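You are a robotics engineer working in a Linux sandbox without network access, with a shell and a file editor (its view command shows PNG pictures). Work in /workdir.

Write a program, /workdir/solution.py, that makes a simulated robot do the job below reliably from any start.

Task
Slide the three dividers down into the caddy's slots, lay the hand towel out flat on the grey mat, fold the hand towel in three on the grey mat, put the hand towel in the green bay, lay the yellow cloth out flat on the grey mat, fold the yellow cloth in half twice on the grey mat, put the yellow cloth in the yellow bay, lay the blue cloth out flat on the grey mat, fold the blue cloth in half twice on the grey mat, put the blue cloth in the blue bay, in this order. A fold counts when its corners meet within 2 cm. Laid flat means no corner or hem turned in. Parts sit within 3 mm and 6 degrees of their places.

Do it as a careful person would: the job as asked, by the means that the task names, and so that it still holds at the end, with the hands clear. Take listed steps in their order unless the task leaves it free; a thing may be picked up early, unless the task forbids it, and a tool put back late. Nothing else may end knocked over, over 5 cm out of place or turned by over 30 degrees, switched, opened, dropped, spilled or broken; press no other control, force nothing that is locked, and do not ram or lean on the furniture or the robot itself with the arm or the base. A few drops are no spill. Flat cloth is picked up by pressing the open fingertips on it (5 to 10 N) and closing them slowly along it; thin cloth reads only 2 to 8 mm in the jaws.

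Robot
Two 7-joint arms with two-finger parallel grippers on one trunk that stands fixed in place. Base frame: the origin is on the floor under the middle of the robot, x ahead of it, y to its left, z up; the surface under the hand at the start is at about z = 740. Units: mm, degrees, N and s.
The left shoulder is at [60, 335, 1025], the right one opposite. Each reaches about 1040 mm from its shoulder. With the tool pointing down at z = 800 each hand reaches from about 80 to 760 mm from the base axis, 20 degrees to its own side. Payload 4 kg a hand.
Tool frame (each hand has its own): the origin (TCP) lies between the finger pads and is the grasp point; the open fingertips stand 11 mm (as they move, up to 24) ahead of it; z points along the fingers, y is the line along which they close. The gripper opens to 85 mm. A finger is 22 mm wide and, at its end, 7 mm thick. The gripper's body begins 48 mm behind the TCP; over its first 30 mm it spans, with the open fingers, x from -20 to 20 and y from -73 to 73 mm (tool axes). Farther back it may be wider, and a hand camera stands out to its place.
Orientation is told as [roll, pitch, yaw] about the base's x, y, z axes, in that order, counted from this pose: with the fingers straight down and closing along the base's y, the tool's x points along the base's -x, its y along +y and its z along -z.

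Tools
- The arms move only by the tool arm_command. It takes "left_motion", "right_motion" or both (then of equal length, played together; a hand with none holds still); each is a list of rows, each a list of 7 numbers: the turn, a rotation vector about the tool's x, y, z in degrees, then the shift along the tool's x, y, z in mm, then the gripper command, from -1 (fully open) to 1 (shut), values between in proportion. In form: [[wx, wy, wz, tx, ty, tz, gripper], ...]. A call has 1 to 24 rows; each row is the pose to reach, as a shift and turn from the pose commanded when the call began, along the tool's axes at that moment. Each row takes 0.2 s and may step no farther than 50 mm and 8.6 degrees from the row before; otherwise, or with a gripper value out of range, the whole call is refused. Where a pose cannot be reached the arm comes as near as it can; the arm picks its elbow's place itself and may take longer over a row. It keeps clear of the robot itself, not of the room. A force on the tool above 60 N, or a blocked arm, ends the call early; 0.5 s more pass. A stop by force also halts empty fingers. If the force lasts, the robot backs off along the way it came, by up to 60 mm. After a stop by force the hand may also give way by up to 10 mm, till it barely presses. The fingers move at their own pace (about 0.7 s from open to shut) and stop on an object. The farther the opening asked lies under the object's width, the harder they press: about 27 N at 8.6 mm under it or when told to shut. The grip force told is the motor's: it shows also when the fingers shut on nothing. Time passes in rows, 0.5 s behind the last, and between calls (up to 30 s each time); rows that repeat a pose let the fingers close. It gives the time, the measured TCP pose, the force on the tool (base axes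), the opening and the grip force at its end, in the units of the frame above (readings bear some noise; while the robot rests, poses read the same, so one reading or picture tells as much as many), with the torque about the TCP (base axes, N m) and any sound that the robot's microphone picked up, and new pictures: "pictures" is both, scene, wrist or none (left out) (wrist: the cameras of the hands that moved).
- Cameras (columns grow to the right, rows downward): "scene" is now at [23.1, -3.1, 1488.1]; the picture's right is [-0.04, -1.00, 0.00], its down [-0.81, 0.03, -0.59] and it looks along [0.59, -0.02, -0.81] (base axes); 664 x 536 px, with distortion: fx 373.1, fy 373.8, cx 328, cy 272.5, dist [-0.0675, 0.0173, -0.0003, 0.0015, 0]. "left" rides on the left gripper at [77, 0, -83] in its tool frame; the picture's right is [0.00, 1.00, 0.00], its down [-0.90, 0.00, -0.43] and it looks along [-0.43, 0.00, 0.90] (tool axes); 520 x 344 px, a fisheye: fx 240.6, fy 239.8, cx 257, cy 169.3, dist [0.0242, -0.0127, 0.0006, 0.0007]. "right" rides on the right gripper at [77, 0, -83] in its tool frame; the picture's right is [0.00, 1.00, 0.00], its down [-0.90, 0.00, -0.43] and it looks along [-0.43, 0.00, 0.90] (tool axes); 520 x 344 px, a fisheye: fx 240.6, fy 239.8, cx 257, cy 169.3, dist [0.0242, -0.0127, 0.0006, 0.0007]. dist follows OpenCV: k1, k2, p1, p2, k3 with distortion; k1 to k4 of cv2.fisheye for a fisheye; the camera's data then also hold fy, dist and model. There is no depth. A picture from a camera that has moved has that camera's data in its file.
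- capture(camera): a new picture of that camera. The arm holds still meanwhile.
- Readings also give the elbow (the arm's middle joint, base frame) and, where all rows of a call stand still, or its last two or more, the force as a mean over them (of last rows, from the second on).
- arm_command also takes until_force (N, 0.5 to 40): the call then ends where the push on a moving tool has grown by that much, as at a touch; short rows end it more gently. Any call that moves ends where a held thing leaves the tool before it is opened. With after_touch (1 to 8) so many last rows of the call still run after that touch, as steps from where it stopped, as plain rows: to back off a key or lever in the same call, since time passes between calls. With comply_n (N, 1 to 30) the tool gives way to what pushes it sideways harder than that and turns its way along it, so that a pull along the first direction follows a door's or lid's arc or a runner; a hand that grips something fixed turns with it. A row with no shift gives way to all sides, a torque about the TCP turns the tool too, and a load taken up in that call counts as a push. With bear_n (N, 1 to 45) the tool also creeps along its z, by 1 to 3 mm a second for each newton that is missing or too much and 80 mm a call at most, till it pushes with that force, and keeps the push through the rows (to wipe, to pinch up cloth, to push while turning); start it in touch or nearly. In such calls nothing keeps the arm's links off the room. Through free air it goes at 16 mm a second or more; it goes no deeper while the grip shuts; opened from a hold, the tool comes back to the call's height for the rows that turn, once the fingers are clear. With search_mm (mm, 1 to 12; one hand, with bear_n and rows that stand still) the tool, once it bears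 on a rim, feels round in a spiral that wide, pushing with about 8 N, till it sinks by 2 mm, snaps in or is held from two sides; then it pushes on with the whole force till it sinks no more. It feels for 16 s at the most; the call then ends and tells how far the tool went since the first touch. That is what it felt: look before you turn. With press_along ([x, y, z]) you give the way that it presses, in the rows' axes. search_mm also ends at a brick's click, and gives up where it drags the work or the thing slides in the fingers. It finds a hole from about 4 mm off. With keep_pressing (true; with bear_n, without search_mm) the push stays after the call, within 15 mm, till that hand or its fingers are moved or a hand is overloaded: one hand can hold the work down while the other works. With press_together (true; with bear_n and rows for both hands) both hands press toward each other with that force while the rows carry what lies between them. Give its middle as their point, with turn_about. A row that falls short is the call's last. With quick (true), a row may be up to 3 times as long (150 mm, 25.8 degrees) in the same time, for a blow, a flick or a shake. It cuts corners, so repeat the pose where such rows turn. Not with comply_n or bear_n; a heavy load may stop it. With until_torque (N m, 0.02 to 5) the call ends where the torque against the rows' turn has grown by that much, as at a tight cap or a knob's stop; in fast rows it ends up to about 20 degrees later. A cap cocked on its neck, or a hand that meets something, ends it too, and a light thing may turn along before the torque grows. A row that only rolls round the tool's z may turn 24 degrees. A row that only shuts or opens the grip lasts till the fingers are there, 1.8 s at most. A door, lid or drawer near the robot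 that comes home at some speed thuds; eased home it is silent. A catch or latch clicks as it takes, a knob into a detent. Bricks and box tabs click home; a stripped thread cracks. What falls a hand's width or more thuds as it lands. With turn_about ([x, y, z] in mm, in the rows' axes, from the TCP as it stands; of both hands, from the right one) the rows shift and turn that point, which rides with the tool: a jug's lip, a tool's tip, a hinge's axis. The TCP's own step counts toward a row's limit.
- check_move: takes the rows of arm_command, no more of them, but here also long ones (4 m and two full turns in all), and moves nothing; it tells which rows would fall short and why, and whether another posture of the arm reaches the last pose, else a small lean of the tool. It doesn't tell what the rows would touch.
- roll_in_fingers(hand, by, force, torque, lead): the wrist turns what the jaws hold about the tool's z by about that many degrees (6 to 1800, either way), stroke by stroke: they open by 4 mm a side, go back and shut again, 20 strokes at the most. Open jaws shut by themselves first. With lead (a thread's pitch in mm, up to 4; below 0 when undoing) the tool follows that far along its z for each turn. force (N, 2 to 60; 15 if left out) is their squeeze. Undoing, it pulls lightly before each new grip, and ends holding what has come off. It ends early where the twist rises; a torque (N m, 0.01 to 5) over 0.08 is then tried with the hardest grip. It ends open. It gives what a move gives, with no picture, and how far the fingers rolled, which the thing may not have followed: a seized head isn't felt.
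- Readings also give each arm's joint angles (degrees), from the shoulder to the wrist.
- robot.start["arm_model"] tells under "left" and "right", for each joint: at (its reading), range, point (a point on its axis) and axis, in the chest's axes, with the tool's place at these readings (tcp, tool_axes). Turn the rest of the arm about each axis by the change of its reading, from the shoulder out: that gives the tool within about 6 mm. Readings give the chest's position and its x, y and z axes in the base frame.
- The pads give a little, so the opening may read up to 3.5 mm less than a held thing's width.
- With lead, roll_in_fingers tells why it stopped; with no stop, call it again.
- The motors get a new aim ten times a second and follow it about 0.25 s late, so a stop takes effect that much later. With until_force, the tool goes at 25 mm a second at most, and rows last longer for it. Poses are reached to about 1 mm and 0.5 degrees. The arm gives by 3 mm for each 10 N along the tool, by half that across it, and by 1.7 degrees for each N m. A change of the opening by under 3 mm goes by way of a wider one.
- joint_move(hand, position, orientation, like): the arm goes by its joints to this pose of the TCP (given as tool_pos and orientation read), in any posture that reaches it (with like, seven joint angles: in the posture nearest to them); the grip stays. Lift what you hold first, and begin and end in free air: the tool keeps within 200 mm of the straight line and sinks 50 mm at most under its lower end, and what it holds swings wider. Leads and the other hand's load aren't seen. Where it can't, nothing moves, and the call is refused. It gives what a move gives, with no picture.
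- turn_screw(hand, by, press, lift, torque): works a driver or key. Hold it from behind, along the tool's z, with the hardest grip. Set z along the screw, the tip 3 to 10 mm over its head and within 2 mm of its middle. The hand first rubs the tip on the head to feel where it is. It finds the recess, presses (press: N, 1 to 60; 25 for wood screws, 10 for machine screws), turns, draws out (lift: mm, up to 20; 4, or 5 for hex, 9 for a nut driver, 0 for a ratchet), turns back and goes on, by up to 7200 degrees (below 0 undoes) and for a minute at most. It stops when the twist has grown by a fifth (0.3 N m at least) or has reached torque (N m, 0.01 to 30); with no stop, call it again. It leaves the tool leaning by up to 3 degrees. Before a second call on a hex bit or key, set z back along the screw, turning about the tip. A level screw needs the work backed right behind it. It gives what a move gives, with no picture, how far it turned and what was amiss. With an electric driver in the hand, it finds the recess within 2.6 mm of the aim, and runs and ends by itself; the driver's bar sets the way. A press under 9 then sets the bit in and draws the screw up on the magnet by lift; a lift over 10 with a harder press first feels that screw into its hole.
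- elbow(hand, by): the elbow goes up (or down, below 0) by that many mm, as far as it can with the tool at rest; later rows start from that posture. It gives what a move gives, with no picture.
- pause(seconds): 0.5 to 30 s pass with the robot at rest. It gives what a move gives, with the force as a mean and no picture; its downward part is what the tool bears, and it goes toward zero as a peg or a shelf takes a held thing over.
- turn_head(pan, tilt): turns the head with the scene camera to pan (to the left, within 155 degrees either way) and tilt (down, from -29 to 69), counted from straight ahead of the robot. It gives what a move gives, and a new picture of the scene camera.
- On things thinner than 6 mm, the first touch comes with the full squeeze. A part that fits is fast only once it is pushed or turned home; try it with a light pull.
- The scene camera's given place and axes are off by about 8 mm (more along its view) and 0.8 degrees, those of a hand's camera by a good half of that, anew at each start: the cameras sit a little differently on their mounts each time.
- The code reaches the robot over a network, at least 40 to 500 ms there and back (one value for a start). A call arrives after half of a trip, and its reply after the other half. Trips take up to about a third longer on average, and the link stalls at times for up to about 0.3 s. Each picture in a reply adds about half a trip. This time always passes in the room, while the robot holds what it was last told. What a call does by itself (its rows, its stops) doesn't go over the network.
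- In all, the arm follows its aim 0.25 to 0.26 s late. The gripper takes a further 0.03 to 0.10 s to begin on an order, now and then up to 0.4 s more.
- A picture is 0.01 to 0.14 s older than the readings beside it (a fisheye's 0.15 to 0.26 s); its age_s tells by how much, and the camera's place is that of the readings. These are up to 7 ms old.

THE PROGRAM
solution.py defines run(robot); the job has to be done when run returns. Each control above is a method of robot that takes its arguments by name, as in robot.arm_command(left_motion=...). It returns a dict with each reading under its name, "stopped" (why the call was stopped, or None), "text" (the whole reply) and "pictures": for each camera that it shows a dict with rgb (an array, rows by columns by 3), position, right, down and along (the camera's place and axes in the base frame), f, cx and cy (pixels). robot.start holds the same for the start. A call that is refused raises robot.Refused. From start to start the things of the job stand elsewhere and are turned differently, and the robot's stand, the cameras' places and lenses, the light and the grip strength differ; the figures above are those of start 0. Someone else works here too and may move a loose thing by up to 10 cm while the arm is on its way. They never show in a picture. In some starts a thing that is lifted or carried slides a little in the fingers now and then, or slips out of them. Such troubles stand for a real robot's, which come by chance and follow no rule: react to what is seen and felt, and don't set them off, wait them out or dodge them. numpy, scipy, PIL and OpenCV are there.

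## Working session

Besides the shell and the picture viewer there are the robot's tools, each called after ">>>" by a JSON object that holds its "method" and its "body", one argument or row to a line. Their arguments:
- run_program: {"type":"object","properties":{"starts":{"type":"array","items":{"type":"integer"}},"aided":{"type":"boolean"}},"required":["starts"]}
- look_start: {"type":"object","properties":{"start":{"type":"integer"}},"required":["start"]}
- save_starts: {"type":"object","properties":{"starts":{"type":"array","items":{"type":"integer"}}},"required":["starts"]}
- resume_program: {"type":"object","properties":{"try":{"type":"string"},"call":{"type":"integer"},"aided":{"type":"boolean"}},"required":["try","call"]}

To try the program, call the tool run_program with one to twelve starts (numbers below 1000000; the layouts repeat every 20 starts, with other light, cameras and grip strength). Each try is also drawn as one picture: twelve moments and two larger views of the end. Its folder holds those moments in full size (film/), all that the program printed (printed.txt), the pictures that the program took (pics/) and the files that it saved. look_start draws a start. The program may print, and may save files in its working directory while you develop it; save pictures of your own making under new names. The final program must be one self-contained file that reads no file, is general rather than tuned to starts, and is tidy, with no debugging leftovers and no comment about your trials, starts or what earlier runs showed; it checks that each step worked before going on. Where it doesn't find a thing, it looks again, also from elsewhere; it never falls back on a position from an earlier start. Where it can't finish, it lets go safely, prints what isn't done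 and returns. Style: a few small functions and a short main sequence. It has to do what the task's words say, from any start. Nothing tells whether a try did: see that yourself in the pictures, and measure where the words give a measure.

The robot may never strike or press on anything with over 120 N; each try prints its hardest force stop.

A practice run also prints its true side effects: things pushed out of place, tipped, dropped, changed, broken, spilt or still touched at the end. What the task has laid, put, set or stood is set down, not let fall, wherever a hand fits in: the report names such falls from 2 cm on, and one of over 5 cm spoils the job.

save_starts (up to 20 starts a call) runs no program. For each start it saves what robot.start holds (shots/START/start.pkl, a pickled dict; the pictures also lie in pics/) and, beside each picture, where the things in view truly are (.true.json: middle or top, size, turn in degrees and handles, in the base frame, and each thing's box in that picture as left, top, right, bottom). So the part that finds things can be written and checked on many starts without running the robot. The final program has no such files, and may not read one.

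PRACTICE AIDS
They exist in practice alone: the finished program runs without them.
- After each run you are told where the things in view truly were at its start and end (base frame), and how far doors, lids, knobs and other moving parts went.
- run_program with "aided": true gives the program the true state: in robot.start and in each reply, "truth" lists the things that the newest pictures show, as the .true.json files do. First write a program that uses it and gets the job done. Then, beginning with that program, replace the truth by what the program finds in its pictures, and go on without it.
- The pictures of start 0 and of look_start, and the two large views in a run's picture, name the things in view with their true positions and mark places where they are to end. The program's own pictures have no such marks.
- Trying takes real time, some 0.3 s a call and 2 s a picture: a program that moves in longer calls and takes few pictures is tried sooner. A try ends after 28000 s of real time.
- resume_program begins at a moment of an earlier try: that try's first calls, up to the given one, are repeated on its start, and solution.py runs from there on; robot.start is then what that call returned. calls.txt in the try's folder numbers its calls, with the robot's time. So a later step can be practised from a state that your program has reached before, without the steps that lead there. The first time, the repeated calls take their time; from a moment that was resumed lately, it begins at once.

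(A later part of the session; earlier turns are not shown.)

```bash
cd /workdir && cat src/base.py src/vision.py src/rig.py
```

```text
"""Slides three dividers into the caddy, then spreads, folds and stows the hand towel and two cloths.

Lengths are in mm and angles in degrees. A hand's pose is [x, y, z, roll, pitch, yaw], as the robot reads it;
a thing's pose on the table is [x, y, yaw].
"""
from collections import namedtuple
from contextlib import suppress
from itertools import combinations, permutations, product

import cv2
import numpy as np
from scipy import ndimage
from scipy.optimize import least_squares, minimize
from scipy.spatial.transform import Rotation

HANDS = ("left", "right")
SIDE = {"left": 1, "right": -1}
SHOULDER = {"left": np.array([60.0, 335.0, 1025.0]), "right": np.array([60.0, -335.0, 1025.0])}
PARK = {"left": np.array([330.0, 560.0, 1020.0, 0, 0, 130.0]), "right": np.array([380.0, -400.0, 1020.0, 0, 0, -110.0])}
STANDBY = np.array([370.0, -215.0, 965.0, 0, 0, -30.0])        # where the right hand waits while the left one works
UPPER_ARM, FOREARM, WRIST = 421.0, 314.0, 310.0
ARM_SPAN = 718.0                    # the farthest that a wrist is sent from its shoulder
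TIP = 23.0                          # the nearly shut fingertips stand this far ahead of the TCP
OPEN = 85.0
GRIPPER = np.array([(0, 0, 0, 22), (0, 45, -55, 28), (0, -45, -55, 28), (77, 0, -85, 35), (0, 0, -110, 48), (-42, 0, -122, 28),
                    (55, 0, -170, 42), (0, 0, -175, 52), (0, 0, -240, 58)], float)       # balls in the tool's frame
# Balls along the arm: the shares that wrist, elbow and shoulder have in their middles, and their radii.
LIMBS = np.array([(1 - k / 6, k / 6, 0, radius) for k, radius in enumerate((62, 59, 58, 58, 60, 68, 80))]
                 + [(0, k / 4, 1 - k / 4, 70 + 2.5 * k) for k in range(4)])


class Trouble(Exception):
    """A step did not work out."""


# ---------------------------------------------------------------- geometry

def heading(degrees):
    return np.array([np.cos(np.radians(degrees)), np.sin(np.radians(degrees))])


def bearing(vector):
    return np.degrees(np.arctan2(vector[1], vector[0]))


def wrap(degrees, period=360):
    return (degrees + period / 2) % period - period / 2


def length(vectors):
    return np.sqrt(np.square(vectors).sum(-1))


def unit(vector):
    return vector / (length(vector) + 1e-9)


def placed(pose, points):
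    """Plane points, given in the frame of a thing at pose, in the base frame."""
    c, s = heading(pose[2])
    return np.asarray(points, float) @ np.array([[c, s], [-s, c]]) + pose[:2]


def local(pose, points):
    """The inverse of placed."""
    return placed([0, 0, -pose[2]], np.asarray(points, float)[..., :2] - pose[:2])


def box(middle, way, depth, breadth):
    """The corners of a rectangle that is so deep along way."""
    return placed([*middle, way], np.array([(1, 1), (-1, 1), (-1, -1), (1, -1)]) * (depth / 2, breadth / 2))


def at_height(points, z):
    points = np.asarray(points, float)[..., :2]
    return np.concatenate([points, np.broadcast_to(z, points.shape[:-1])[..., None]], -1)


def grid(low, high, cell):
    return np.stack(np.meshgrid(*[np.arange(a, b + cell / 2, cell) for a, b in zip(low, high)], indexing="ij"), -1)


def tool_axes(pose):
    (cr, cp, cy), (sr, sp, sy) = heading(pose[3:]).tolist()
    return np.array([[-cy * cp, cy * sp * sr - sy * cr, -cy * sp * cr - sy * sr],
                     [-sy * cp, sy * sp * sr + cy * cr, -sy * sp * cr + cy * sr],
                     [sp, cp * sr, -cp * cr]])


def shifted(pose, dx=0.0, dy=0.0, dz=0.0):
    return np.asarray(pose, float) + [dx, dy, dz, 0, 0, 0]


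def wind(hand, pose):
    """How far the wrist is wound, 0 to 360: at either end its last joint meets a stop."""
    return (SIDE[hand] * (pose[5] - bearing(pose[:2] - SHOULDER[hand][:2])) + 10) % 360


def winding(hand, before, after):
    """By how much the short turn from one pose to another winds the wrist."""
    swing = wrap(bearing(after[:2] - SHOULDER[hand][:2]) - bearing(before[:2] - SHOULDER[hand][:2]))
    return SIDE[hand] * (wrap(after[5] - before[5]) - swing)


def limbs(hand, pose):
    """Where the wrist and the elbow are, with the elbow up."""
    wrist = pose[:3] - WRIST * tool_axes(pose)[:, 2]
    arm = wrist - SHOULDER[hand]
    span = length(arm)
    cosine = (span ** 2 + UPPER_ARM ** 2 - FOREARM ** 2) / (2 * span * UPPER_ARM)
    slope = np.arcsin(arm[2] / span) + np.arccos(min(cosine, 1))
    return wrist, SHOULDER[hand] + UPPER_ARM * np.array([*np.cos(slope) * unit(arm[:2]), np.sin(slope)])


def strain(hand, pose):
    """0 for a pose that the arm reaches with ease and its elbow up, else about how many mm or degrees are lacking."""
    wrist, elbow = limbs(hand, pose)
    span, bend = length(wrist - SHOULDER[hand]), np.degrees(np.arccos(unit(pose[:3] - wrist) @ unit(wrist - elbow)))
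    ahead = (elbow - SHOULDER[hand])[:2] @ unit((wrist - SHOULDER[hand])[:2])
    at_chest = min(215 - wrist[0], 120 - SIDE[hand] * wrist[1])
    lacking = span - ARM_SPAN, 275 - span, abs(wind(hand, pose) - 183) - 150, bend - 108, (30 - ahead) / 5, at_chest
    return sum(max(lack, 0) for lack in lacking)


def balls(hand, pose, drift=None):
    """Balls, as rows of middle and radius, that cover a gripper and its arm; larger ones if the elbow's drift isn't known."""
    wrist, elbow = limbs(hand, pose)
    elbow, spare = (elbow, 24) if drift is None else (elbow + drift, 0)
    cover = np.concatenate([GRIPPER, LIMBS[:, :3] @ np.array([(*wrist, 0), (*elbow, spare), (*SHOULDER[hand], 0)])])
    cover[:len(GRIPPER), :3] = pose[:3] + GRIPPER[:, :3] @ tool_axes(pose).T
    cover[len(GRIPPER):, 3] += LIMBS[:, 3]
    return cover


def other(hand):
    return HANDS[hand == "left"]


def overlaps(left, right):
    """How deep each ball of one arm lies in each ball of the other."""
    left, right = left[..., :, None, :], right[..., None, :, :]
    return left[..., 3] + right[..., 3] - length(left[..., :3] - right[..., :3])


# ---------------------------------------------------------------- pictures

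AXES = ("right", "down", "along")


class View:
    """A picture with its camera; mount is the camera's error (turn in rad, shift in mm, camera axes)."""

    def __init__(self, picture, mount=np.zeros(6)):
        self.rgb = picture["rgb"]
        axes = np.column_stack([picture[k] for k in AXES])
        self.axes = axes @ Rotation.from_rotvec(mount[:3]).as_matrix()
        self.origin = np.asarray(picture["position"]) + axes @ mount[3:]
        self.focal = np.array([picture["f"], picture.get("fy", picture["f"])])
        self.centre = np.array([picture["cx"], picture["cy"]])
        self.dist = np.asarray(picture.get("dist", np.zeros(5)), float)
        self.fisheye = picture.get("model") == "fisheye"
        rows, columns = np.indices(self.rgb.shape[:2])
        aside, below = np.abs(columns - self.centre[0]), rows - self.centre[1]
        inside = (np.hypot(aside, below) < 250) & (below < np.where(aside < 62, 140, np.clip(aside - 80, 32, 85)))
        self.clear = np.float32(inside | (not self.fisheye))    # 0 where a hand's open fingers or the lens's rim show

    def project(self, points):
        """Pixels of base-frame points; those behind the camera land far outside the picture."""
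        q = (np.asarray(points, float) - self.origin) @ self.axes
        if self.fisheye:
            r = np.hypot(q[..., 0], q[..., 1]) + 1e-9
            a = np.arctan2(r, q[..., 2])
            bent = a * np.polyval([*self.dist[3::-1], 1], np.minimum(a, 1.4) ** 2)
            flat = q[..., :2] * (bent / r)[..., None]
        else:
            k1, k2, p1, p2, k3 = self.dist
            x, y = np.moveaxis(q[..., :2] / np.maximum(q[..., 2:], 1e-3), -1, 0)
            s = np.minimum(x * x + y * y, 3.0)
            gain = 1 + s * (k1 + s * (k2 + s * k3))
            flat = np.stack([x * gain + 2 * p1 * x * y + p2 * (s + 2 * x * x),
                             y * gain + 2 * p2 * x * y + p1 * (s + 2 * y * y)], -1)
        return np.clip(flat * self.focal + self.centre, -1e4, 1e4)

    def rays(self, pixels):
        flat = ((np.asarray(pixels, float) - self.centre) / self.focal).reshape(-1, 1, 2)
        undo = cv2.fisheye.undistortPoints if self.fisheye else cv2.undistortPoints
        flat = undo(flat, np.eye(3), self.dist).reshape(-1, 2)
        rays = np.column_stack([flat, np.ones(len(flat))]) @ self.axes.T
        return (rays / np.linalg.norm(rays, axis=1, keepdims=True)).reshape(*np.shape(pixels)[:-1], 3)

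    def on_level(self, pixels, z):
        rays = self.rays(pixels)
        return self.origin + rays * ((z - self.origin[2]) / rays[..., 2:])

    def sample(self, image, points, outside=0):
        """The values of image, a picture of this camera, at a grid of base-frame points."""
        pixels = self.project(points).astype(np.float32)
        return cv2.remap(image, pixels[..., 0], pixels[..., 1], cv2.INTER_LINEAR, borderValue=outside)


def tint(rgb, colour):
    """How strongly each pixel has this colour: 0 or less for grey, over 0.2 for a bay or a cloth."""
    r, g, b = np.moveaxis(rgb.astype(np.float32), -1, 0)
    lead = {"green": g - np.maximum(r, b), "blue": np.minimum(b - g, (b - r) / 2),
            "yellow": (np.minimum(r, g) - b - 1.5 * np.abs(r - g)) * 0.8}[colour]
    return lead / (np.maximum(np.maximum(r, g), b) + 8)


def hues(rgb):
    """Each pixel's red and blue against its green, which light and shade leave as they are."""
    logs = np.log(rgb + np.float32(4))
    return logs[..., ::2] - logs[..., 1:2]


def lightness(rgb):
    """Brightness, in which the bays' colours count about as light as the mat."""
    return (rgb * np.float32([1.3, 1.15, 1.0])).max(-1) + 1


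def darkness(light, cell):
    """By what share each point of a picture with cells so large is darker than what lies round it."""
    return 1 - light / ndimage.grey_closing(light, int(48 / cell))


def matches(image, points, pattern, reach, yaws):
    """At each of a grid of points: how well pattern (weights over its own plane) fits the image, and at which yaw."""
    cell = points[1, 0, 0] - points[0, 0, 0]
    rim = np.round(np.asarray(reach) / cell).astype(int)
    padded = cv2.copyMakeBorder(image.astype(np.float32), rim[0], rim[0], rim[1], rim[1], cv2.BORDER_CONSTANT)
    around = grid(-rim * cell, rim * cell, cell)
    scores, turns = np.full(points.shape[:2], -np.inf), np.zeros(points.shape[:2])
    for yaw in yaws:
        weights = pattern(local([0, 0, yaw], around)).astype(np.float32)
        score = cv2.matchTemplate(padded, weights, cv2.TM_CCORR) / weights.clip(0).sum()
        turns[score > scores] = yaw
        scores = np.maximum(scores, score)
    return scores, turns


def peak(points, scores, turns):
    spot = np.unravel_index(scores.argmax(), scores.shape)
    return np.array([*points[spot], turns[spot]]), scores[spot]


def lookup(image, points, spots):
    """The values at spots of an image that lies over a grid of points."""
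    index = (np.asarray(spots) - points[0, 0]) / (points[1, 0, 0] - points[0, 0, 0])
    return ndimage.map_coordinates(image, np.moveaxis(index, -1, 0), np.float32, order=1, mode="nearest")


def fit_box(image, points, pose, half, give=(0, 0)):
    """Refines the pose of a box that is 1 in the image; a half size may change where give is 1.

    Returns the pose, the half sizes and the contrast across the outline.
    """
    def contrast(x):
        border = outline * (half + give * x[3:])
        inner, outer = (lookup(smooth, points, placed(x[:3], border + k * normals)) for k in (-1.3 * cell, 1.3 * cell))
        return np.mean(inner - outer)

    long, short = np.linspace(-0.94, 0.94, 24), np.linspace(-0.6, 0.6, 8)
    outline = np.array([(u, k) for k in (-1, 1) for u in long] + [(k, v) for k in (-1, 1) for v in short])
    normals = np.trunc(outline)
    smooth, cell = ndimage.gaussian_filter(image, 0.9), points[1, 0, 0] - points[0, 0, 0]
    x = np.array([*pose, 0, 0])
    for step in (3.0, 1.0):
        simplex = x + step * np.vstack([np.zeros(5), np.diag([1, 1, 0.6, 1, 1])])
        x = minimize(lambda x: -contrast(x), x, method="Nelder-Mead", options={"initial_simplex": simplex}).x
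    return x[:3], half + give * x[3:], contrast(x)


# ---------------------------------------------------------------- the robot

class Arm:
    """An arm's joints, for foreseeing where its elbow goes."""

    def __init__(self, model, chest):
        self.zero, self.axes, self.tool = np.array(model["at"]), np.array(model["axis"]), np.array(model["tool_axes"]).T
        self.stops = np.transpose(model["range"])
        self.links = np.diff([*model["point"], model["tcp"]], axis=0, prepend=[np.negative(chest)])

    def elbows(self, angles, poses):
        """The elbow's places as the tool goes through these poses with the least turning of the joints."""
        found = []
        for pose in np.repeat(poses, 2, axis=0):
            frames = [np.eye(3)]
            for turn in Rotation.from_rotvec(self.axes * (angles - self.zero)[:, None], degrees=True).as_matrix():
                frames.append(frames[-1] @ turn)
            points = np.einsum("nij,nj->ni", frames, self.links).cumsum(0)
            axes = np.einsum("nij,nj->ni", frames[:-1], self.axes)
            rates = np.vstack([np.cross(axes, points[-1] - points[:-1]).T / 300, axes.T])
            error = [*(pose[:3] - points[-1]) / 300, *Rotation.from_matrix(tool_axes(pose) @ (frames[-1] @ self.tool).T).as_rotvec()]
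            change = np.degrees(rates.T @ np.linalg.solve(rates @ rates.T + 2e-3 * np.eye(6), error))
            angles = np.clip(angles + change.clip(-12, 12), *self.stops)
            found.append(points[3])
        return found[1::2]


def in_steps(paths, speed):
    """Paths of equally many poses, cut into steps that take one row each."""
    steps = [np.diff(path, axis=0) for path in paths]
    counts = np.max([np.maximum(length(s[:, :3]) / (0.2 * speed), length(s[:, 3:]) / 7.0) for s in steps], axis=0)
    marks = np.concatenate([[0], *[i + np.arange(1, n + 1) / n for i, n in enumerate(np.ceil(counts - 0.02).clip(1))]])
    return [np.column_stack([np.interp(marks, range(len(path)), column) for column in path.T]) for path in paths]


def schedule(costs):
    """The cheapest way from the first corner of a table to the last, going on by a row, a column or both; and its cost."""
    best = {(0, 0): (0.0, [(0, 0)])}
    for i, j in list(np.ndindex(costs.shape))[1:]:
        cost, way = min((best[at] for at in ((i - 1, j - 1), (i - 1, j), (i, j - 1)) if at in best), key=lambda b: b[0])
        best[i, j] = cost + costs[i, j], way + [(i, j)]
    return best[costs.shape[0] - 1, costs.shape[1] - 1]


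class Rig:
    """The robot, driven by poses in the base frame."""

    def __init__(self, robot):
        self.robot, self.last = robot, robot.start
        self.opening = dict.fromkeys(HANDS, OPEN)
        self.mounts = {camera: np.zeros(6) for camera in (*HANDS, "scene")}
        self.arms = {hand: Arm(robot.start["arm_model"][hand], robot.start["chest position"]) for hand in HANDS}
        self.seats = {}
        for hand in HANDS:
            picture, pose = robot.start["pictures"][hand], self.pose(hand)
            self.seats[hand] = np.array([picture["position"] - pose[:3], *[picture[k] for k in AXES]]) @ tool_axes(pose)

    def pose(self, hand):
        return np.array([*self.last[hand + "_tool_pos"], *self.last[hand + "_orientation"]], float)

    def width(self, hand):
        return self.last[hand + "_width"]

    def holds(self, hand):
        return self.opening[hand] == 0 and self.width(hand) > 0.7

    def twisted(self, hand):
        """Whether the shoulder has turned over into the posture that leaves its joints little room."""
        first, _, third = np.abs(self.last[hand + "_joint angles"][:3])
        return first > 112 or third > 120

    def force(self, hand):
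        return np.array(self.last.get(hand + "_mean force", self.last[hand + "_contact_force"]), float)

    def unwound(self, hand, poses):
        """The hand's pose and then these, with yaws that lead the wrist round the way that is free."""
        path = np.vstack([self.pose(hand), poses])
        winds = np.array([wind(hand, pose) for pose in path])
        guess = 185 - self.last[hand + "_joint angles"][6]
        winds[0] = guess + wrap(winds[0] - guess)
        for i in range(1, len(path)):
            short = wrap(path[i, 5] - path[i - 1, 5])
            near = winds[i - 1] + SIDE[hand] * short
            winds[i] = near + wrap(winds[i] - near) if abs(short) < 20 else winds[i]
            path[i, 5] = path[i - 1, 5] + short + SIDE[hand] * 360 * round((winds[i] - near) / 360)
        return path

    def move(self, goals, speed=220.0, opening=None, rest=0, **options):
        """Takes the hands together through their poses (one or a list each). Tells why it stopped early, or None."""
        paths = dict(zip(goals, in_steps([self.unwound(hand, poses) for hand, poses in goals.items()], speed)))
        count = len(paths[next(iter(goals))]) - 1
        order = np.arange(1, count + rest + 1).clip(0, count)
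        self.opening.update({hand: opening for hand in goals if opening is not None})
        for part in np.array_split(order, -(-len(order) // 24)):
            if self.command({hand: self.rows(hand, path[part]) for hand, path in paths.items()}, **options):
                break
        return self.last["stopped"]

    def drifts(self, hand, path):
        """How far the elbow will be from its highest place at each pose of a path."""
        elbows = self.arms[hand].elbows(np.array(self.last[hand + "_joint angles"]), path)
        return [elbow - limbs(hand, pose)[1] for pose, elbow in zip(path, elbows)]

    def sweep(self, hand, path):
        """The arm's balls at each pose of a path."""
        return np.array([balls(hand, *step) for step in zip(path, self.drifts(hand, path))])

    def clash(self, goals):
        """How far the arms would run into each other on a move through these poses."""
        paths = dict(zip(goals, in_steps([self.unwound(hand, poses) for hand, poses in goals.items()], 240)))
        depth = overlaps(*[self.sweep(hand, paths.get(hand, [self.pose(hand)])) for hand in HANDS]).max((1, 2))
        return depth.max() - max(depth[0] - 5, 0)

    def route(self, goals):
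        """Poses, row by row, that take both hands to their goals past each other; and how near that brings the arms."""
        options = {hand: [] for hand in HANDS}
        for hand, goal in goals.items():
            ends = self.pose(hand), goal
            asides = [shifted(end, *unit(PARK[hand][:2] - end[:2]) * min(length(PARK[hand][:2] - end[:2]), 160), 30) for end in ends]
            for poses in ([goal], [asides[0], goal], [asides[1], goal], [*asides, goal]):
                path, = in_steps([self.unwound(hand, poses)], 240)
                options[hand].append((path, self.sweep(hand, path)))
        plans = []
        for (left, left_balls), (right, right_balls) in product(*options.values()):
            depth = overlaps(left_balls[:, None], right_balls[None]).max((2, 3))
            cost, way = schedule(1 + ((depth + 25).clip(0) / 12) ** 2)
            i, j = np.transpose(way)
            plans.append((cost, {"left": left[i[1:]], "right": right[j[1:]]}, depth[i, j].max() - max(depth[0, 0], 0)))
            if depth[i, j].max() < -25:
                break
        return min(plans, key=lambda plan: plan[0])[1:]

    def swing(self, hand, pose):
        """Takes a hand through free air to a pose, into the posture with the elbow up, which plain moves drift away from."""
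        like = [-SIDE[hand] * bearing(pose[:2] - SHOULDER[hand][:2]) - 10, 35, -12, 85, 5, 60, 185 - wind(hand, pose)]
        try:
            self.last = self.robot.joint_move(hand=hand, position=pose[:3].tolist(), orientation=wrap(pose[3:]).tolist(),
                                              like=list(map(float, like)))
        except self.robot.Refused:
            self.move({hand: pose})

    def rows(self, hand, poses):
        """Rows for arm_command; if the arm lags far behind the first pose, the gap is closed bit by bit."""
        now = self.pose(hand)
        axes, rows = tool_axes(now), []
        for pose in np.asarray(poses):
            turn = Rotation.from_matrix(axes.T @ tool_axes(pose)).as_rotvec(degrees=True)
            row = np.concatenate([turn, (pose[:3] - now[:3]) @ axes])
            before = rows[-1] if rows else np.zeros(6)
            step = row - before
            rows.append(before + step / max(1.0, length(step[:3]) / 8.4, length(step[3:]) / 49.0))
        return [[*map(float, row), grip_command(self.opening[hand])] for row in rows]

    def command(self, rows, **options):
        try:
            self.last = self.robot.arm_command(**{hand + "_motion": r for hand, r in rows.items()}, **options)
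        except self.robot.Refused as refusal:
            raise Trouble(f"a move was refused: {refusal}") from None
        return self.last["stopped"]

    def grip(self, hands, opening, rows=2, follow=None, **options):
        """Moves the fingers to an opening over so many rows; follow may give a hand's pose for each opening on the way."""
        motions = {}
        for hand in hands:
            gaps = np.linspace(self.opening[hand], opening, rows + 1)[[*range(1, rows + 1), -1]]
            moves = self.rows(hand, [follow(hand, gap) for gap in gaps]) if follow else [[0.0] * 7] * len(gaps)
            motions[hand] = [[*move[:6], grip_command(gap)] for move, gap in zip(moves, gaps)]
            self.opening[hand] = opening
        return self.command(motions, **options)

    def settle(self, *hands):
        """Brings an elbow that has drifted aside back up."""
        for hand in hands:
            drift = limbs(hand, self.pose(hand))[1] - self.last[hand + "_elbow"]
            if length(drift) > 70:
                with suppress(self.robot.Refused):
                    self.last = self.robot.elbow(hand=hand, by=float(np.clip(drift[2] + 5, 5, 200)))

    def picture(self, camera):
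        """A new picture; a hand's camera is placed by the hand's own reading, so that seeing and moving agree."""
        picture = dict(self.robot.capture(camera=camera)["pictures"][camera])
        if camera in HANDS:
            pose = self.pose(camera)
            seat = self.seats[camera] @ tool_axes(pose).T
            picture.update(zip(AXES, seat[1:]), position=pose[:3] + seat[0])
        return picture

    def look(self, camera):
        return View(self.picture(camera), self.mounts[camera])

    def head_views(self):
        """Views of the head's camera: straight ahead, to both sides, and ahead again."""
        for turn in (None, (25, 50), (-25, 50), (0, 54)):
            if turn or abs(self.last["head pan, tilt"][0]) > 12:
                pan, tilt = turn or (0, 54)
                self.last = self.robot.turn_head(pan=pan, tilt=tilt)
            yield self.look("scene")

    def viewpoint(self, hand, eye, yaw, pitch=0.0):
        """The hand's pose that has its camera at eye."""
        pose = np.array([0, 0, 0, 0, pitch, yaw], float)
        pose[:3] = eye - tool_axes(pose) @ self.seats[hand][0]
        return pose

    def overlook(self, hand, point, height, yaw, pitch=0.0, aim=16.0):
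        """The hand's pose that has its camera so high over a point, which it sees aim degrees off the fingers' line."""
        back = height * np.tan(np.radians(aim - pitch)) * heading(yaw)
        return self.viewpoint(hand, point + np.array([*-back, height]), yaw, pitch)

    def travel(self, goals, clear, **options):
        """Moves the hands by way of the height clear, or higher."""
        routes = {}
        for hand, goal in goals.items():
            now = self.pose(hand)
            routes[hand] = [shifted(now, dz=max(clear - now[2], 0)), shifted(goal, dz=max(clear - goal[2], 0)), goal]
        return self.move(routes, **options)


def grip_command(opening):
    return float(np.clip(1 - 2 * opening / OPEN, -1, 1))
```

```bash
cd /workdir && cat src/sight.py src/main.py src/dev.py
```

```text
# ---------------------------------------------------------------- seeing cloth

SIZES = {"green": np.array([346.0, 246.0]), "yellow": np.array([245.0, 245.0]), "blue": np.array([245.0, 245.0])}
HUES = {"green": (-0.475, -0.38), "yellow": (0.215, -0.87), "blue": (-0.415, 0.43)}     # against the mat's
Corner = namedtuple("Corner", "tip at score")


class Outline:
    """A cloth's outline on the mat, counter-clockwise in steps of 1 mm, with the shading inside it."""

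    def __init__(self, mask, points, top):
        self.mask, self.grid = mask, points
        self.shade = ndimage.gaussian_filter(np.log(top[..., 1] + 4.0), 1.0)
        cell = points[1, 0, 0] - points[0, 0, 0]
        self.depth = cell * ndimage.distance_transform_edt(mask)
        rim = max(cv2.findContours(np.uint8(mask), cv2.RETR_EXTERNAL, cv2.CHAIN_APPROX_NONE)[0], key=len)[:, 0, ::-1]
        rim = ndimage.gaussian_filter1d(points[0, 0] + cell * rim, 1.2, axis=0, mode="wrap")
        rim = np.vstack([rim, rim[:1]])
        rim = rim if cv2.contourArea(np.float32(rim), True) > 0 else rim[::-1]
        run = np.concatenate([[0], length(np.diff(rim, axis=0)).cumsum()])
        self.rim = np.column_stack([np.interp(np.arange(run[-1]), run, column) for column in rim.T])
        self.area = mask.sum() * cell ** 2
        self.middle = points[mask].mean(0)

    def stretch(self, first, last):
        return self.rim.take(range(first, last + 1) if first < last else range(first, last - 1, -1), 0, mode="wrap")

    def nearest(self, point):
        return self.rim[length(self.rim - point).argmin()]

    def edge(self, at):
        """A point of the outline and the way that is outward there."""
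        piece = self.stretch(at - 10, at + 10)
        return piece[10], bearing(piece[-1] - piece[0]) - 90

    def bow(self, first, last):
        """How far a stretch of the outline strays from a straight line."""
        piece = self.stretch(first, last)
        return np.abs(local([*piece[0], bearing(piece[-1] - piece[0])], piece)[:, 1]).max()

    def corners(self):
        """The outline's tips, those first that look most like the cloth's own corners."""
        ahead, behind = np.roll(self.rim, -18, 0) - self.rim, self.rim - np.roll(self.rim, 18, 0)
        turns = wrap(bearing(ahead.T) - bearing(behind.T))
        tips = np.flatnonzero((turns == ndimage.maximum_filter1d(turns, 31, mode="wrap")) & (turns > min(35, turns.max() - 1)))
        return sorted((Corner(self.rim[at], at, self.cornerness(at)) for at in tips), key=lambda corner: -corner.score)

    def cornerness(self, at):
        """A cloth's own corner is sharp, square, straight-edged and evenly lit; a fold's is seldom all of that."""
        arms = [self.stretch(at + 5 * k, at + 34 * k) for k in (-1, 1)]
        ways = [unit(arm[15:].mean(0) - arm[:15].mean(0)) for arm in arms]
        normals = np.array([(-way[1], way[0]) for way in ways])
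        bent = max(np.std(arm @ normal) for arm, normal in zip(arms, normals))
        tip = np.linalg.lstsq(normals, [arm.mean(0) @ normal for arm, normal in zip(arms, normals)], rcond=None)[0]
        blunt = length(self.stretch(at - 10, at + 10) - tip).min()
        angle = np.degrees(np.arccos(np.clip(ways[0] @ ways[1], -1, 1)))
        near = self.shade[(self.depth > 4) & (length(self.grid - self.rim[at]) < 55)]
        uneven = np.ptp(np.percentile(near, (2, 98))) if near.size else 1.0
        shape = np.exp(-((angle - 90) / 16) ** 2 - (bent / 0.9) ** 2 - (max(blunt - 2, 0) / 2.5) ** 2)
        return shape * (0.4 + 0.6 * np.exp(-(uneven / 0.17) ** 2))

    def figure(self, way):
        """The corners of the four-sided figure that fits best: rear left, rear right, front right, front left along way."""
        middle, _, turn = cv2.minAreaRect(np.float32(self.rim))
        lines = []
        for outward in way + wrap(turn - way, 90) + np.array([90, 180, 270, 0]):
            out, along = local([*middle, outward], self.rim).T
            side = (out / out.max() > np.abs(along) / along.max()) & (np.abs(along) < 0.88 * along.max())
            slope, offset = np.polyfit(along[side], out[side], 1) if side.sum() > 9 else (0, out.max())
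            normal = placed([0, 0, outward], (1, -slope))
            lines.append([*normal, -offset - normal @ middle])
        crossings = np.cross(lines, np.roll(lines, -1, 0))
        return crossings[:, :2] / crossings[:, 2:]

    def sides(self, way=90):
        """The lengths of the figure's sides, along way and across it in turn."""
        figure = self.figure(way)
        return length(figure - np.roll(figure, 1, 0))

    def lack(self, corner):
        return length(self.nearest(corner) - corner)

    def seams(self):
        """How plainly the edge of a layer shows well inside the outline."""
        valleys = ndimage.gaussian_filter(self.shade, 3.0) - ndimage.gaussian_filter(self.shade, 0.8)
        return np.sort(valleys[self.depth > 15])[-30:].min(initial=1.0)

    def misfit(self):
        """How far the outline and the figure's border lie apart at the most."""
        figure = self.figure(90)
        border = np.linspace(figure, np.roll(figure, 1, 0), 120).reshape(-1, 1, 2)
        gaps = length(border - self.rim)
        return max(gaps.min(0).max(), gaps.min(1).max())


def likeness(room, view, colour):
    """For each pixel: 0 if it has the mat's hue, 1 if it has this cloth's, under a half for all else."""
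    hue, table = hues(view.rgb), at_height(TABLE, room.mat)
    mat = np.median(view.sample(hue, table)[room.free & (view.sample(view.clear, table) > 0.9)], axis=0)
    along, across = np.moveaxis(local([*mat, bearing(HUES[colour])], hue) / length(HUES[colour]), -1, 0)
    return np.float32(along - 1.5 * np.maximum(np.abs(across) - 0.15, 0)) * view.clear


def trace(room, view, colour, points, rise=3.0):
    """The outline of the cloth of this colour, outside its own bay, on a grid of points so high over the mat; or None."""
    level = at_height(points, room.mat + rise)
    like = view.sample(likeness(room, view, colour), level)
    outside = ~room.in_bay(colour, points, 14) & room.on_mat(points, 60)
    core = largest(ndimage.binary_opening((like > 0.7) & outside, iterations=2))
    mask = ndimage.binary_fill_holes(largest((like > 0.48) & ndimage.binary_dilation(core, iterations=5) & outside))
    if mask.mean() * np.ptp(points, axis=(0, 1)).prod() > 2500:
        return Outline(mask, points, view.sample(view.rgb, level))


def spot_cloth(room, colour):
    """A cloth's outline as the head's camera sees it, with the hands out of the way."""
    room.reach(PARK, OPEN)
    for view in room.rig.head_views():
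        room.track_caddy(view)
        outline = trace(room, view, colour, TABLE)
        if outline:
            room.map_mat(view, ndimage.binary_dilation(outline.mask, iterations=5))
            return outline
    raise Trouble(f"the {colour} cloth is not to be seen")


def hover(room, rim, margin, lowest=320):
    """Takes the nearer hand's camera to where it sees all within a margin of these points from above. Gives the hand."""
    rig = room.rig
    hand = min(HANDS, key=lambda h: length(rim.mean(0) - SHOULDER[h][:2]))
    poses = []
    for yaw, pitch in product(range(0, 360, 15), (0, 10, 20)):
        low, high = np.percentile(local([0, 0, yaw], rim), (0, 100), axis=0)
        middle, half = placed([0, 0, yaw], (low + high) / 2), (high - low) / 2 + margin
        poses.append(rig.overlook(hand, at_height(middle, room.mat), max(2.25 * half[0], 1.3 * half[1], lowest), yaw, pitch, 9))
    room.reach({hand: min(poses, key=lambda p: 10 * strain(hand, p) + p[2] + 2 * abs(p[4] - 10)
                          + 0.5 * abs(wind(hand, p) - 200) + 0.3 * abs(wind(hand, p) - wind(hand, rig.pose(hand))))}, OPEN)
    return hand


def view_cloth(room, colour, rim=None, lowest=320):
    """A cloth's outline as a hand's camera sees it; rim is where it should be, if that is known."""
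    for margin in (30, 50, 70, 90):
        rim = spot_cloth(room, colour).rim if rim is None else rim
        view, points = room.rig.look(hover(room, rim, margin, lowest)), grid(rim.min(0) - 130, rim.max(0) + 130, 1.0)
        outline = trace(room, view, colour, points)
        rim = outline and outline.rim
        if outline and not outline.mask[[0, -1]].any() and not outline.mask[:, [0, -1]].any():
            if view.sample(cv2.erode(view.clear, np.ones((7, 7)), borderValue=0), at_height(rim, room.mat + 3)[None]).min() > 0.5:
                layers, layer = min(SIZES[colour].prod() / outline.area, 4), 1.5 if colour != "green" and outline.misfit() < 15 else 3
                return trace(room, view, colour, points, layers * layer) or outline
    raise Trouble(f"the {colour} cloth is not to be seen whole")


def view_bay(room, colour):
    """A view into a bay, always from the same place over it, which also corrects the caddy's pose."""
    if not room.sure:
        room.reach(PARK, OPEN)
        room.find_caddy()
    middle, half = BAYS[colour]
    eye, way = at_height(placed(room.caddy, middle), room.mat), wrap(room.caddy[2], 180)
    poses = [room.rig.overlook("right", eye, max(260, 1.6 * half[1]), yaw, pitch, 9) for yaw in (way, way + 180) for pitch in (0, 10)]
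    room.reach({"right": easiest("right", poses)}, OPEN)
    return room.sight_caddy("right")


def trace_in_bay(room, colour):
    """The outline of the cloth in its own bay, where it is paler than the floor was and more coloured than the walls; or None."""
    def vividness(view, spots):
        top = cv2.GaussianBlur(np.float32(view.sample(view.rgb, at_height(spots, room.mat + FLOOR + 4))), (0, 0), 1.0)
        return hues(top) @ np.divide(HUES[colour], length(HUES[colour]) ** 2) + 0.3 * np.log(top.max(-1) + 4)

    view, (empty, caddy), (middle, half) = view_bay(room, colour), room.empty, BAYS[colour]
    points = grid(*placed(room.caddy, middle) + np.outer((-1, 1), [max(half) + 40] * 2), 1.0)
    change = vividness(view, points) - vividness(empty, placed(caddy, local(room.caddy, points)))
    change -= np.median(change[room.in_bay(colour, points, 40) & ~room.in_bay(colour, points, 5)])
    found = (change < -0.09) & room.in_bay(colour, points) | (change > 0.35) & room.in_bay(colour, points, 30)
    mask = ndimage.binary_fill_holes(largest(ndimage.binary_closing(ndimage.binary_opening(found, iterations=2), iterations=3)))
    if mask.sum() > 2500:
        return Outline(mask, points, view.sample(view.rgb, at_height(points, room.mat + FLOOR + 4)))


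def find_cloth(room, colour, rim):
    """A cloth's outline, on the mat or else in its own bay."""
    try:
        return view_cloth(room, colour, rim)
    except Trouble:
        outline = trace_in_bay(room, colour)
        if not outline:
            raise
        return outline


# ---------------------------------------------------------------- the job

NAMES = {"green": "the hand towel", "yellow": "the yellow cloth", "blue": "the blue cloth"}
# A shape that a cloth goes through: its sides along y and x, by how much they may fall short and be over,
# how far its outline may stray from straight sides, and the step that leads on from it.
Stage = namedtuple("Stage", "sides short over misfit step")


def stages(colour):
    if colour == "green":
        return [Stage(SIZES[colour], 11, 12, 6.5, fold_in_three), Stage((108, 256), 14, 14, 12, stow)]
    return [Stage(SIZES[colour], 11, 12, 6.5, fold_in_half), Stage((122, 245), 12, 8, 8, fold_again),
            Stage((121, 120), 12, 11, 11, stow)]


def has_shape(outline, stage, slack=0.0, way=90):
    excess = outline.sides(way) - np.tile(stage.sides, 2)
    return (-stage.short < excess.min() and excess.max() < stage.over and outline.misfit() < stage.misfit + slack
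            and (stage.step is not stow or outline.seams() < 0.027))


def is_stowed(room, colour):
    """Whether a cloth lies within its bay, and is still folded."""
    outline, (spine, way) = trace_in_bay(room, colour), turn_to_bay(room, colour)
    return outline and room.in_bay(colour, outline.rim, 4).all() and has_shape(outline, stages(colour)[-1], way=90 + way - spine)


def next_step(colour, outline, due, history):
    """The step that a cloth's shape calls for, and the stage that is due after it. No step is tried for ever."""
    shapes = stages(colour)
    slack = np.clip(0.5 * (history.count(smooth_corner) - 3), 0, 2)
    for k in (due, due - 1):
        if 0 <= k < len(shapes) and has_shape(outline, shapes[k], slack * (k == 0)) and history[-3:] != [shapes[k].step] * 3:
            return shapes[k].step, k + 1
    blunt = max(map(outline.lack, outline.figure(90)))
    if has_shape(outline, shapes[0], 18) and blunt > outline.misfit() - 1 and history[-3:] != [smooth_corner] * 3:
        return smooth_corner, 0
    return spread, 0


def put_away(room, colour):
    """Lays a cloth out, folds it and stows it; whenever it doesn't have the shape that is due, it is laid out anew."""
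    due, rim, history, room.empty = 0, None, [], None
    room.blocked[:] = False
    for _ in range(120):
        try:
            put_down(room, colour)
            room.empty = room.empty or (view_bay(room, colour), room.caddy)
            if history[-1:] == [stow] and is_stowed(room, colour):
                return
            outline = find_cloth(room, colour, rim)
            step, due = next_step(colour, outline, due, history)
            history.append(step)
            rim, room.setbacks = step(room, colour, outline), 0
        except Trouble as trouble:
            rim, room.setbacks = None, min(room.setbacks + 1, 4)
            print("Trying again:", trouble)
    raise Trouble("too many attempts")


def let_go(room):
    """Sets down whatever is still held, and takes the hands clear."""
    holders = [hand for hand in HANDS if room.rig.holds(hand)]
    if holders[1:]:
        room.rig.grip(holders[1:], 45)
        room.park(*holders[1:])
    if holders:
        lay_bar(room, holders[0], room.free_spot((125, 70), HANDY))
    room.park(*HANDS)


def run(robot):
    room = Room(Rig(robot))
    jobs = [(f"divider {number}", fit_divider, slot) for number, slot in enumerate(SLOTS, 1)]
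    jobs += [(name, put_away, colour) for colour, name in NAMES.items()]
    try:
        room.survey()
        while jobs:
            name, job, thing = jobs[0]
            job(room, thing)
            print("Done:", name)
            jobs.pop(0)
    except (Trouble, robot.Refused) as trouble:
        print(f"Stopped, as {trouble}. Not done:", ", ".join(job[0] for job in jobs))
    finally:
        let_go(room)


# ---- development only
import pickle, time, sys, os, builtins, traceback
np.set_printoptions(suppress=True, precision=1, linewidth=220)
_log = open("log.txt", "w"); _t0 = time.time(); _n = [0]; _clock = [0.0]
_fails = [0]; MAX_FAILS = [1000]
def print(*a, **k):
    if a and a[0] == "Trying again:":
        _fails[0] += 1
        if _fails[0] > MAX_FAILS[0]:
            builtins.print("GIVING UP", *a, file=_log, flush=True); raise SystemError("dev: too many troubles")
    builtins.print("[%d %.0fs r%.0f]" % (_n[0], _clock[0], time.time() - _t0), *a, file=_log, flush=True)
class Spy:
    def __init__(self, robot):
        self._r = robot; self.start = robot.start; self.Refused = robot.Refused; self.truth = robot.start.get("truth"); self.calls = open("spy.txt", "w")
    def __getattr__(self, name):
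        f = getattr(self._r, name)
        def call(**k):
            _n[0] += 1
            r = f(**k)
            _clock[0] = r.get("clock", _clock[0])
            if r.get("truth"): self.truth = r["truth"]
            if name == "capture":
                return r
            if name != "check_move":
                builtins.print(_n[0], name, {a: (len(b) if "motion" in a else b) for a, b in k.items()}, r.get("clock"), *[(r[h + "_tool_pos"], r[h + "_orientation"], r[h + "_contact_force"], r[h + "_width"], r[h + "_grasp_force"], r[h + "_joint angles"]) for h in HANDS if h + "_motion" in k or k.get("hand") == h], r["stopped"], file=self.calls, flush=True)
                odd = [l for l in r["text"].split("\n") if not l.startswith(("left", "right", "clock", "chest", "head", "stopped in row", "stops so far", "hardest press"))]
                if odd: print("TEXT", odd)
                if r["stopped"] and "as much as was asked" not in r["stopped"]: print("STOP", r["stopped"])
            return r
        return call
os.makedirs("v", exist_ok=True)
_pic = Rig.picture
def _picture(self, camera):
    p = _pic(self, camera)
    pickle.dump((camera, p, self.mounts[camera], {k: v for k, v in self.last.items() if k not in ("pictures", "text", "arm_model")}, dict(self.opening)), open("v/%04d.pkl" % _n[0], "wb"))
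    return p
Rig.picture = _picture
def save_state(room, tag):
    d = {k: v for k, v in room.__dict__.items() if k != "rig"}
    pickle.dump((d, room.rig.mounts, room.rig.seats, dict(room.rig.opening)), open("state_%s.pkl" % tag, "wb"))
    print("STATE", tag)
def load_state(robot, path):
    d, mounts, seats, opening = pickle.load(open(path, "rb"))
    rig = Rig.__new__(Rig); rig.robot = robot; rig.last = robot.start; rig.mounts, rig.seats, rig.opening = mounts, seats, opening
    rig.arms = {hand: Arm(robot.start['arm_model'][hand], robot.start['chest position']) for hand in HANDS}
    room = Room(rig); room.__dict__.update(d)
    if "left_tool_pos" not in rig.last:
        rig.last = robot.pause(seconds=0.5)
    return room
START = int(os.getcwd().split("start")[-1].split("_")[0]) if "start" in os.getcwd() else 0
os.makedirs("o", exist_ok=True)
def draw(outline, tag, marks=()):
    v, pts = outline.view, grid(outline.middle - 220, outline.middle + 219, 1.0)
    im = np.ascontiguousarray(v.sample(v.rgb, at_height(pts, 744))[::-1, ::-1, ::-1])
    px = lambda p: tuple(int(x) for x in (pts[-1, -1] - p)[::-1])
    for c in outline.corners():
        if c.score > 0.05:
            cv2.putText(im, "%d" % (100 * c.score), px(c.tip + 24 * unit(c.tip - outline.middle) + (-6, 12)), 0, 0.7, (0, 0, 0), 2)
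    for m in marks:
        cv2.circle(im, px(np.asarray(m)[:2]), 10, (255, 0, 255), 1)
    cv2.putText(im, "%d:%d" % (START, _n[0]), (5, 25), 0, 0.9, (255, 255, 255), 2)
    cv2.putText(im, tag, (5, 430), 0, 0.85, (0, 0, 255), 2)
    cv2.imwrite("o/%04d.png" % _n[0], im)
LAST = [None]; TAG = [""]
_trace = trace
def trace(room, view, *a):
    o = _trace(room, view, *a)
    if o: o.view = view; LAST[0] = o
    return o
_pinch = pinch
def pinch(room, aims, jaw, *more):
    if LAST[0]: draw(LAST[0], TAG[0], aims.values())
    try:
        _pinch(room, aims, jaw, *more)
    finally:
        print("PINCH", TAG[0], {h: (a[[0, 1, 3, 5]].round().tolist(), room.rig.width(h)) for h, a in aims.items()})
_clash = Rig.clash
def _c(self, goals):
    d = _clash(self, goals)
    if d > -5: print("CLASH", round(d), {h: (np.round(self.pose(h)).tolist(), np.round(g[-1]).tolist()) for h, g in goals.items()})
    return d
Rig.clash = _c
_route = Rig.route
def _r(self, goals):
    paths, d = _route(self, goals)
    if d > 3: print("ROUTE", round(d), [np.round(self.pose(h)).tolist() for h in HANDS], {h: np.round(g).tolist() for h, g in goals.items()})
    return paths, d
Rig.route = _r
def logged(name):
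    f = globals()[name]
    def g(*a, **k):
        r = f(*a, **k); print(name, r); return r
    globals()[name] = g
for _name in ("plate_in_plane", "look_at_bar", "seated"): logged(_name)
def run(robot):
    try:
        dev(Spy(robot))
    except Exception:
        print("dev stop" if "dev: too" in traceback.format_exc() else traceback.format_exc()[-700:]); builtins.print(traceback.format_exc()[-80:])
```

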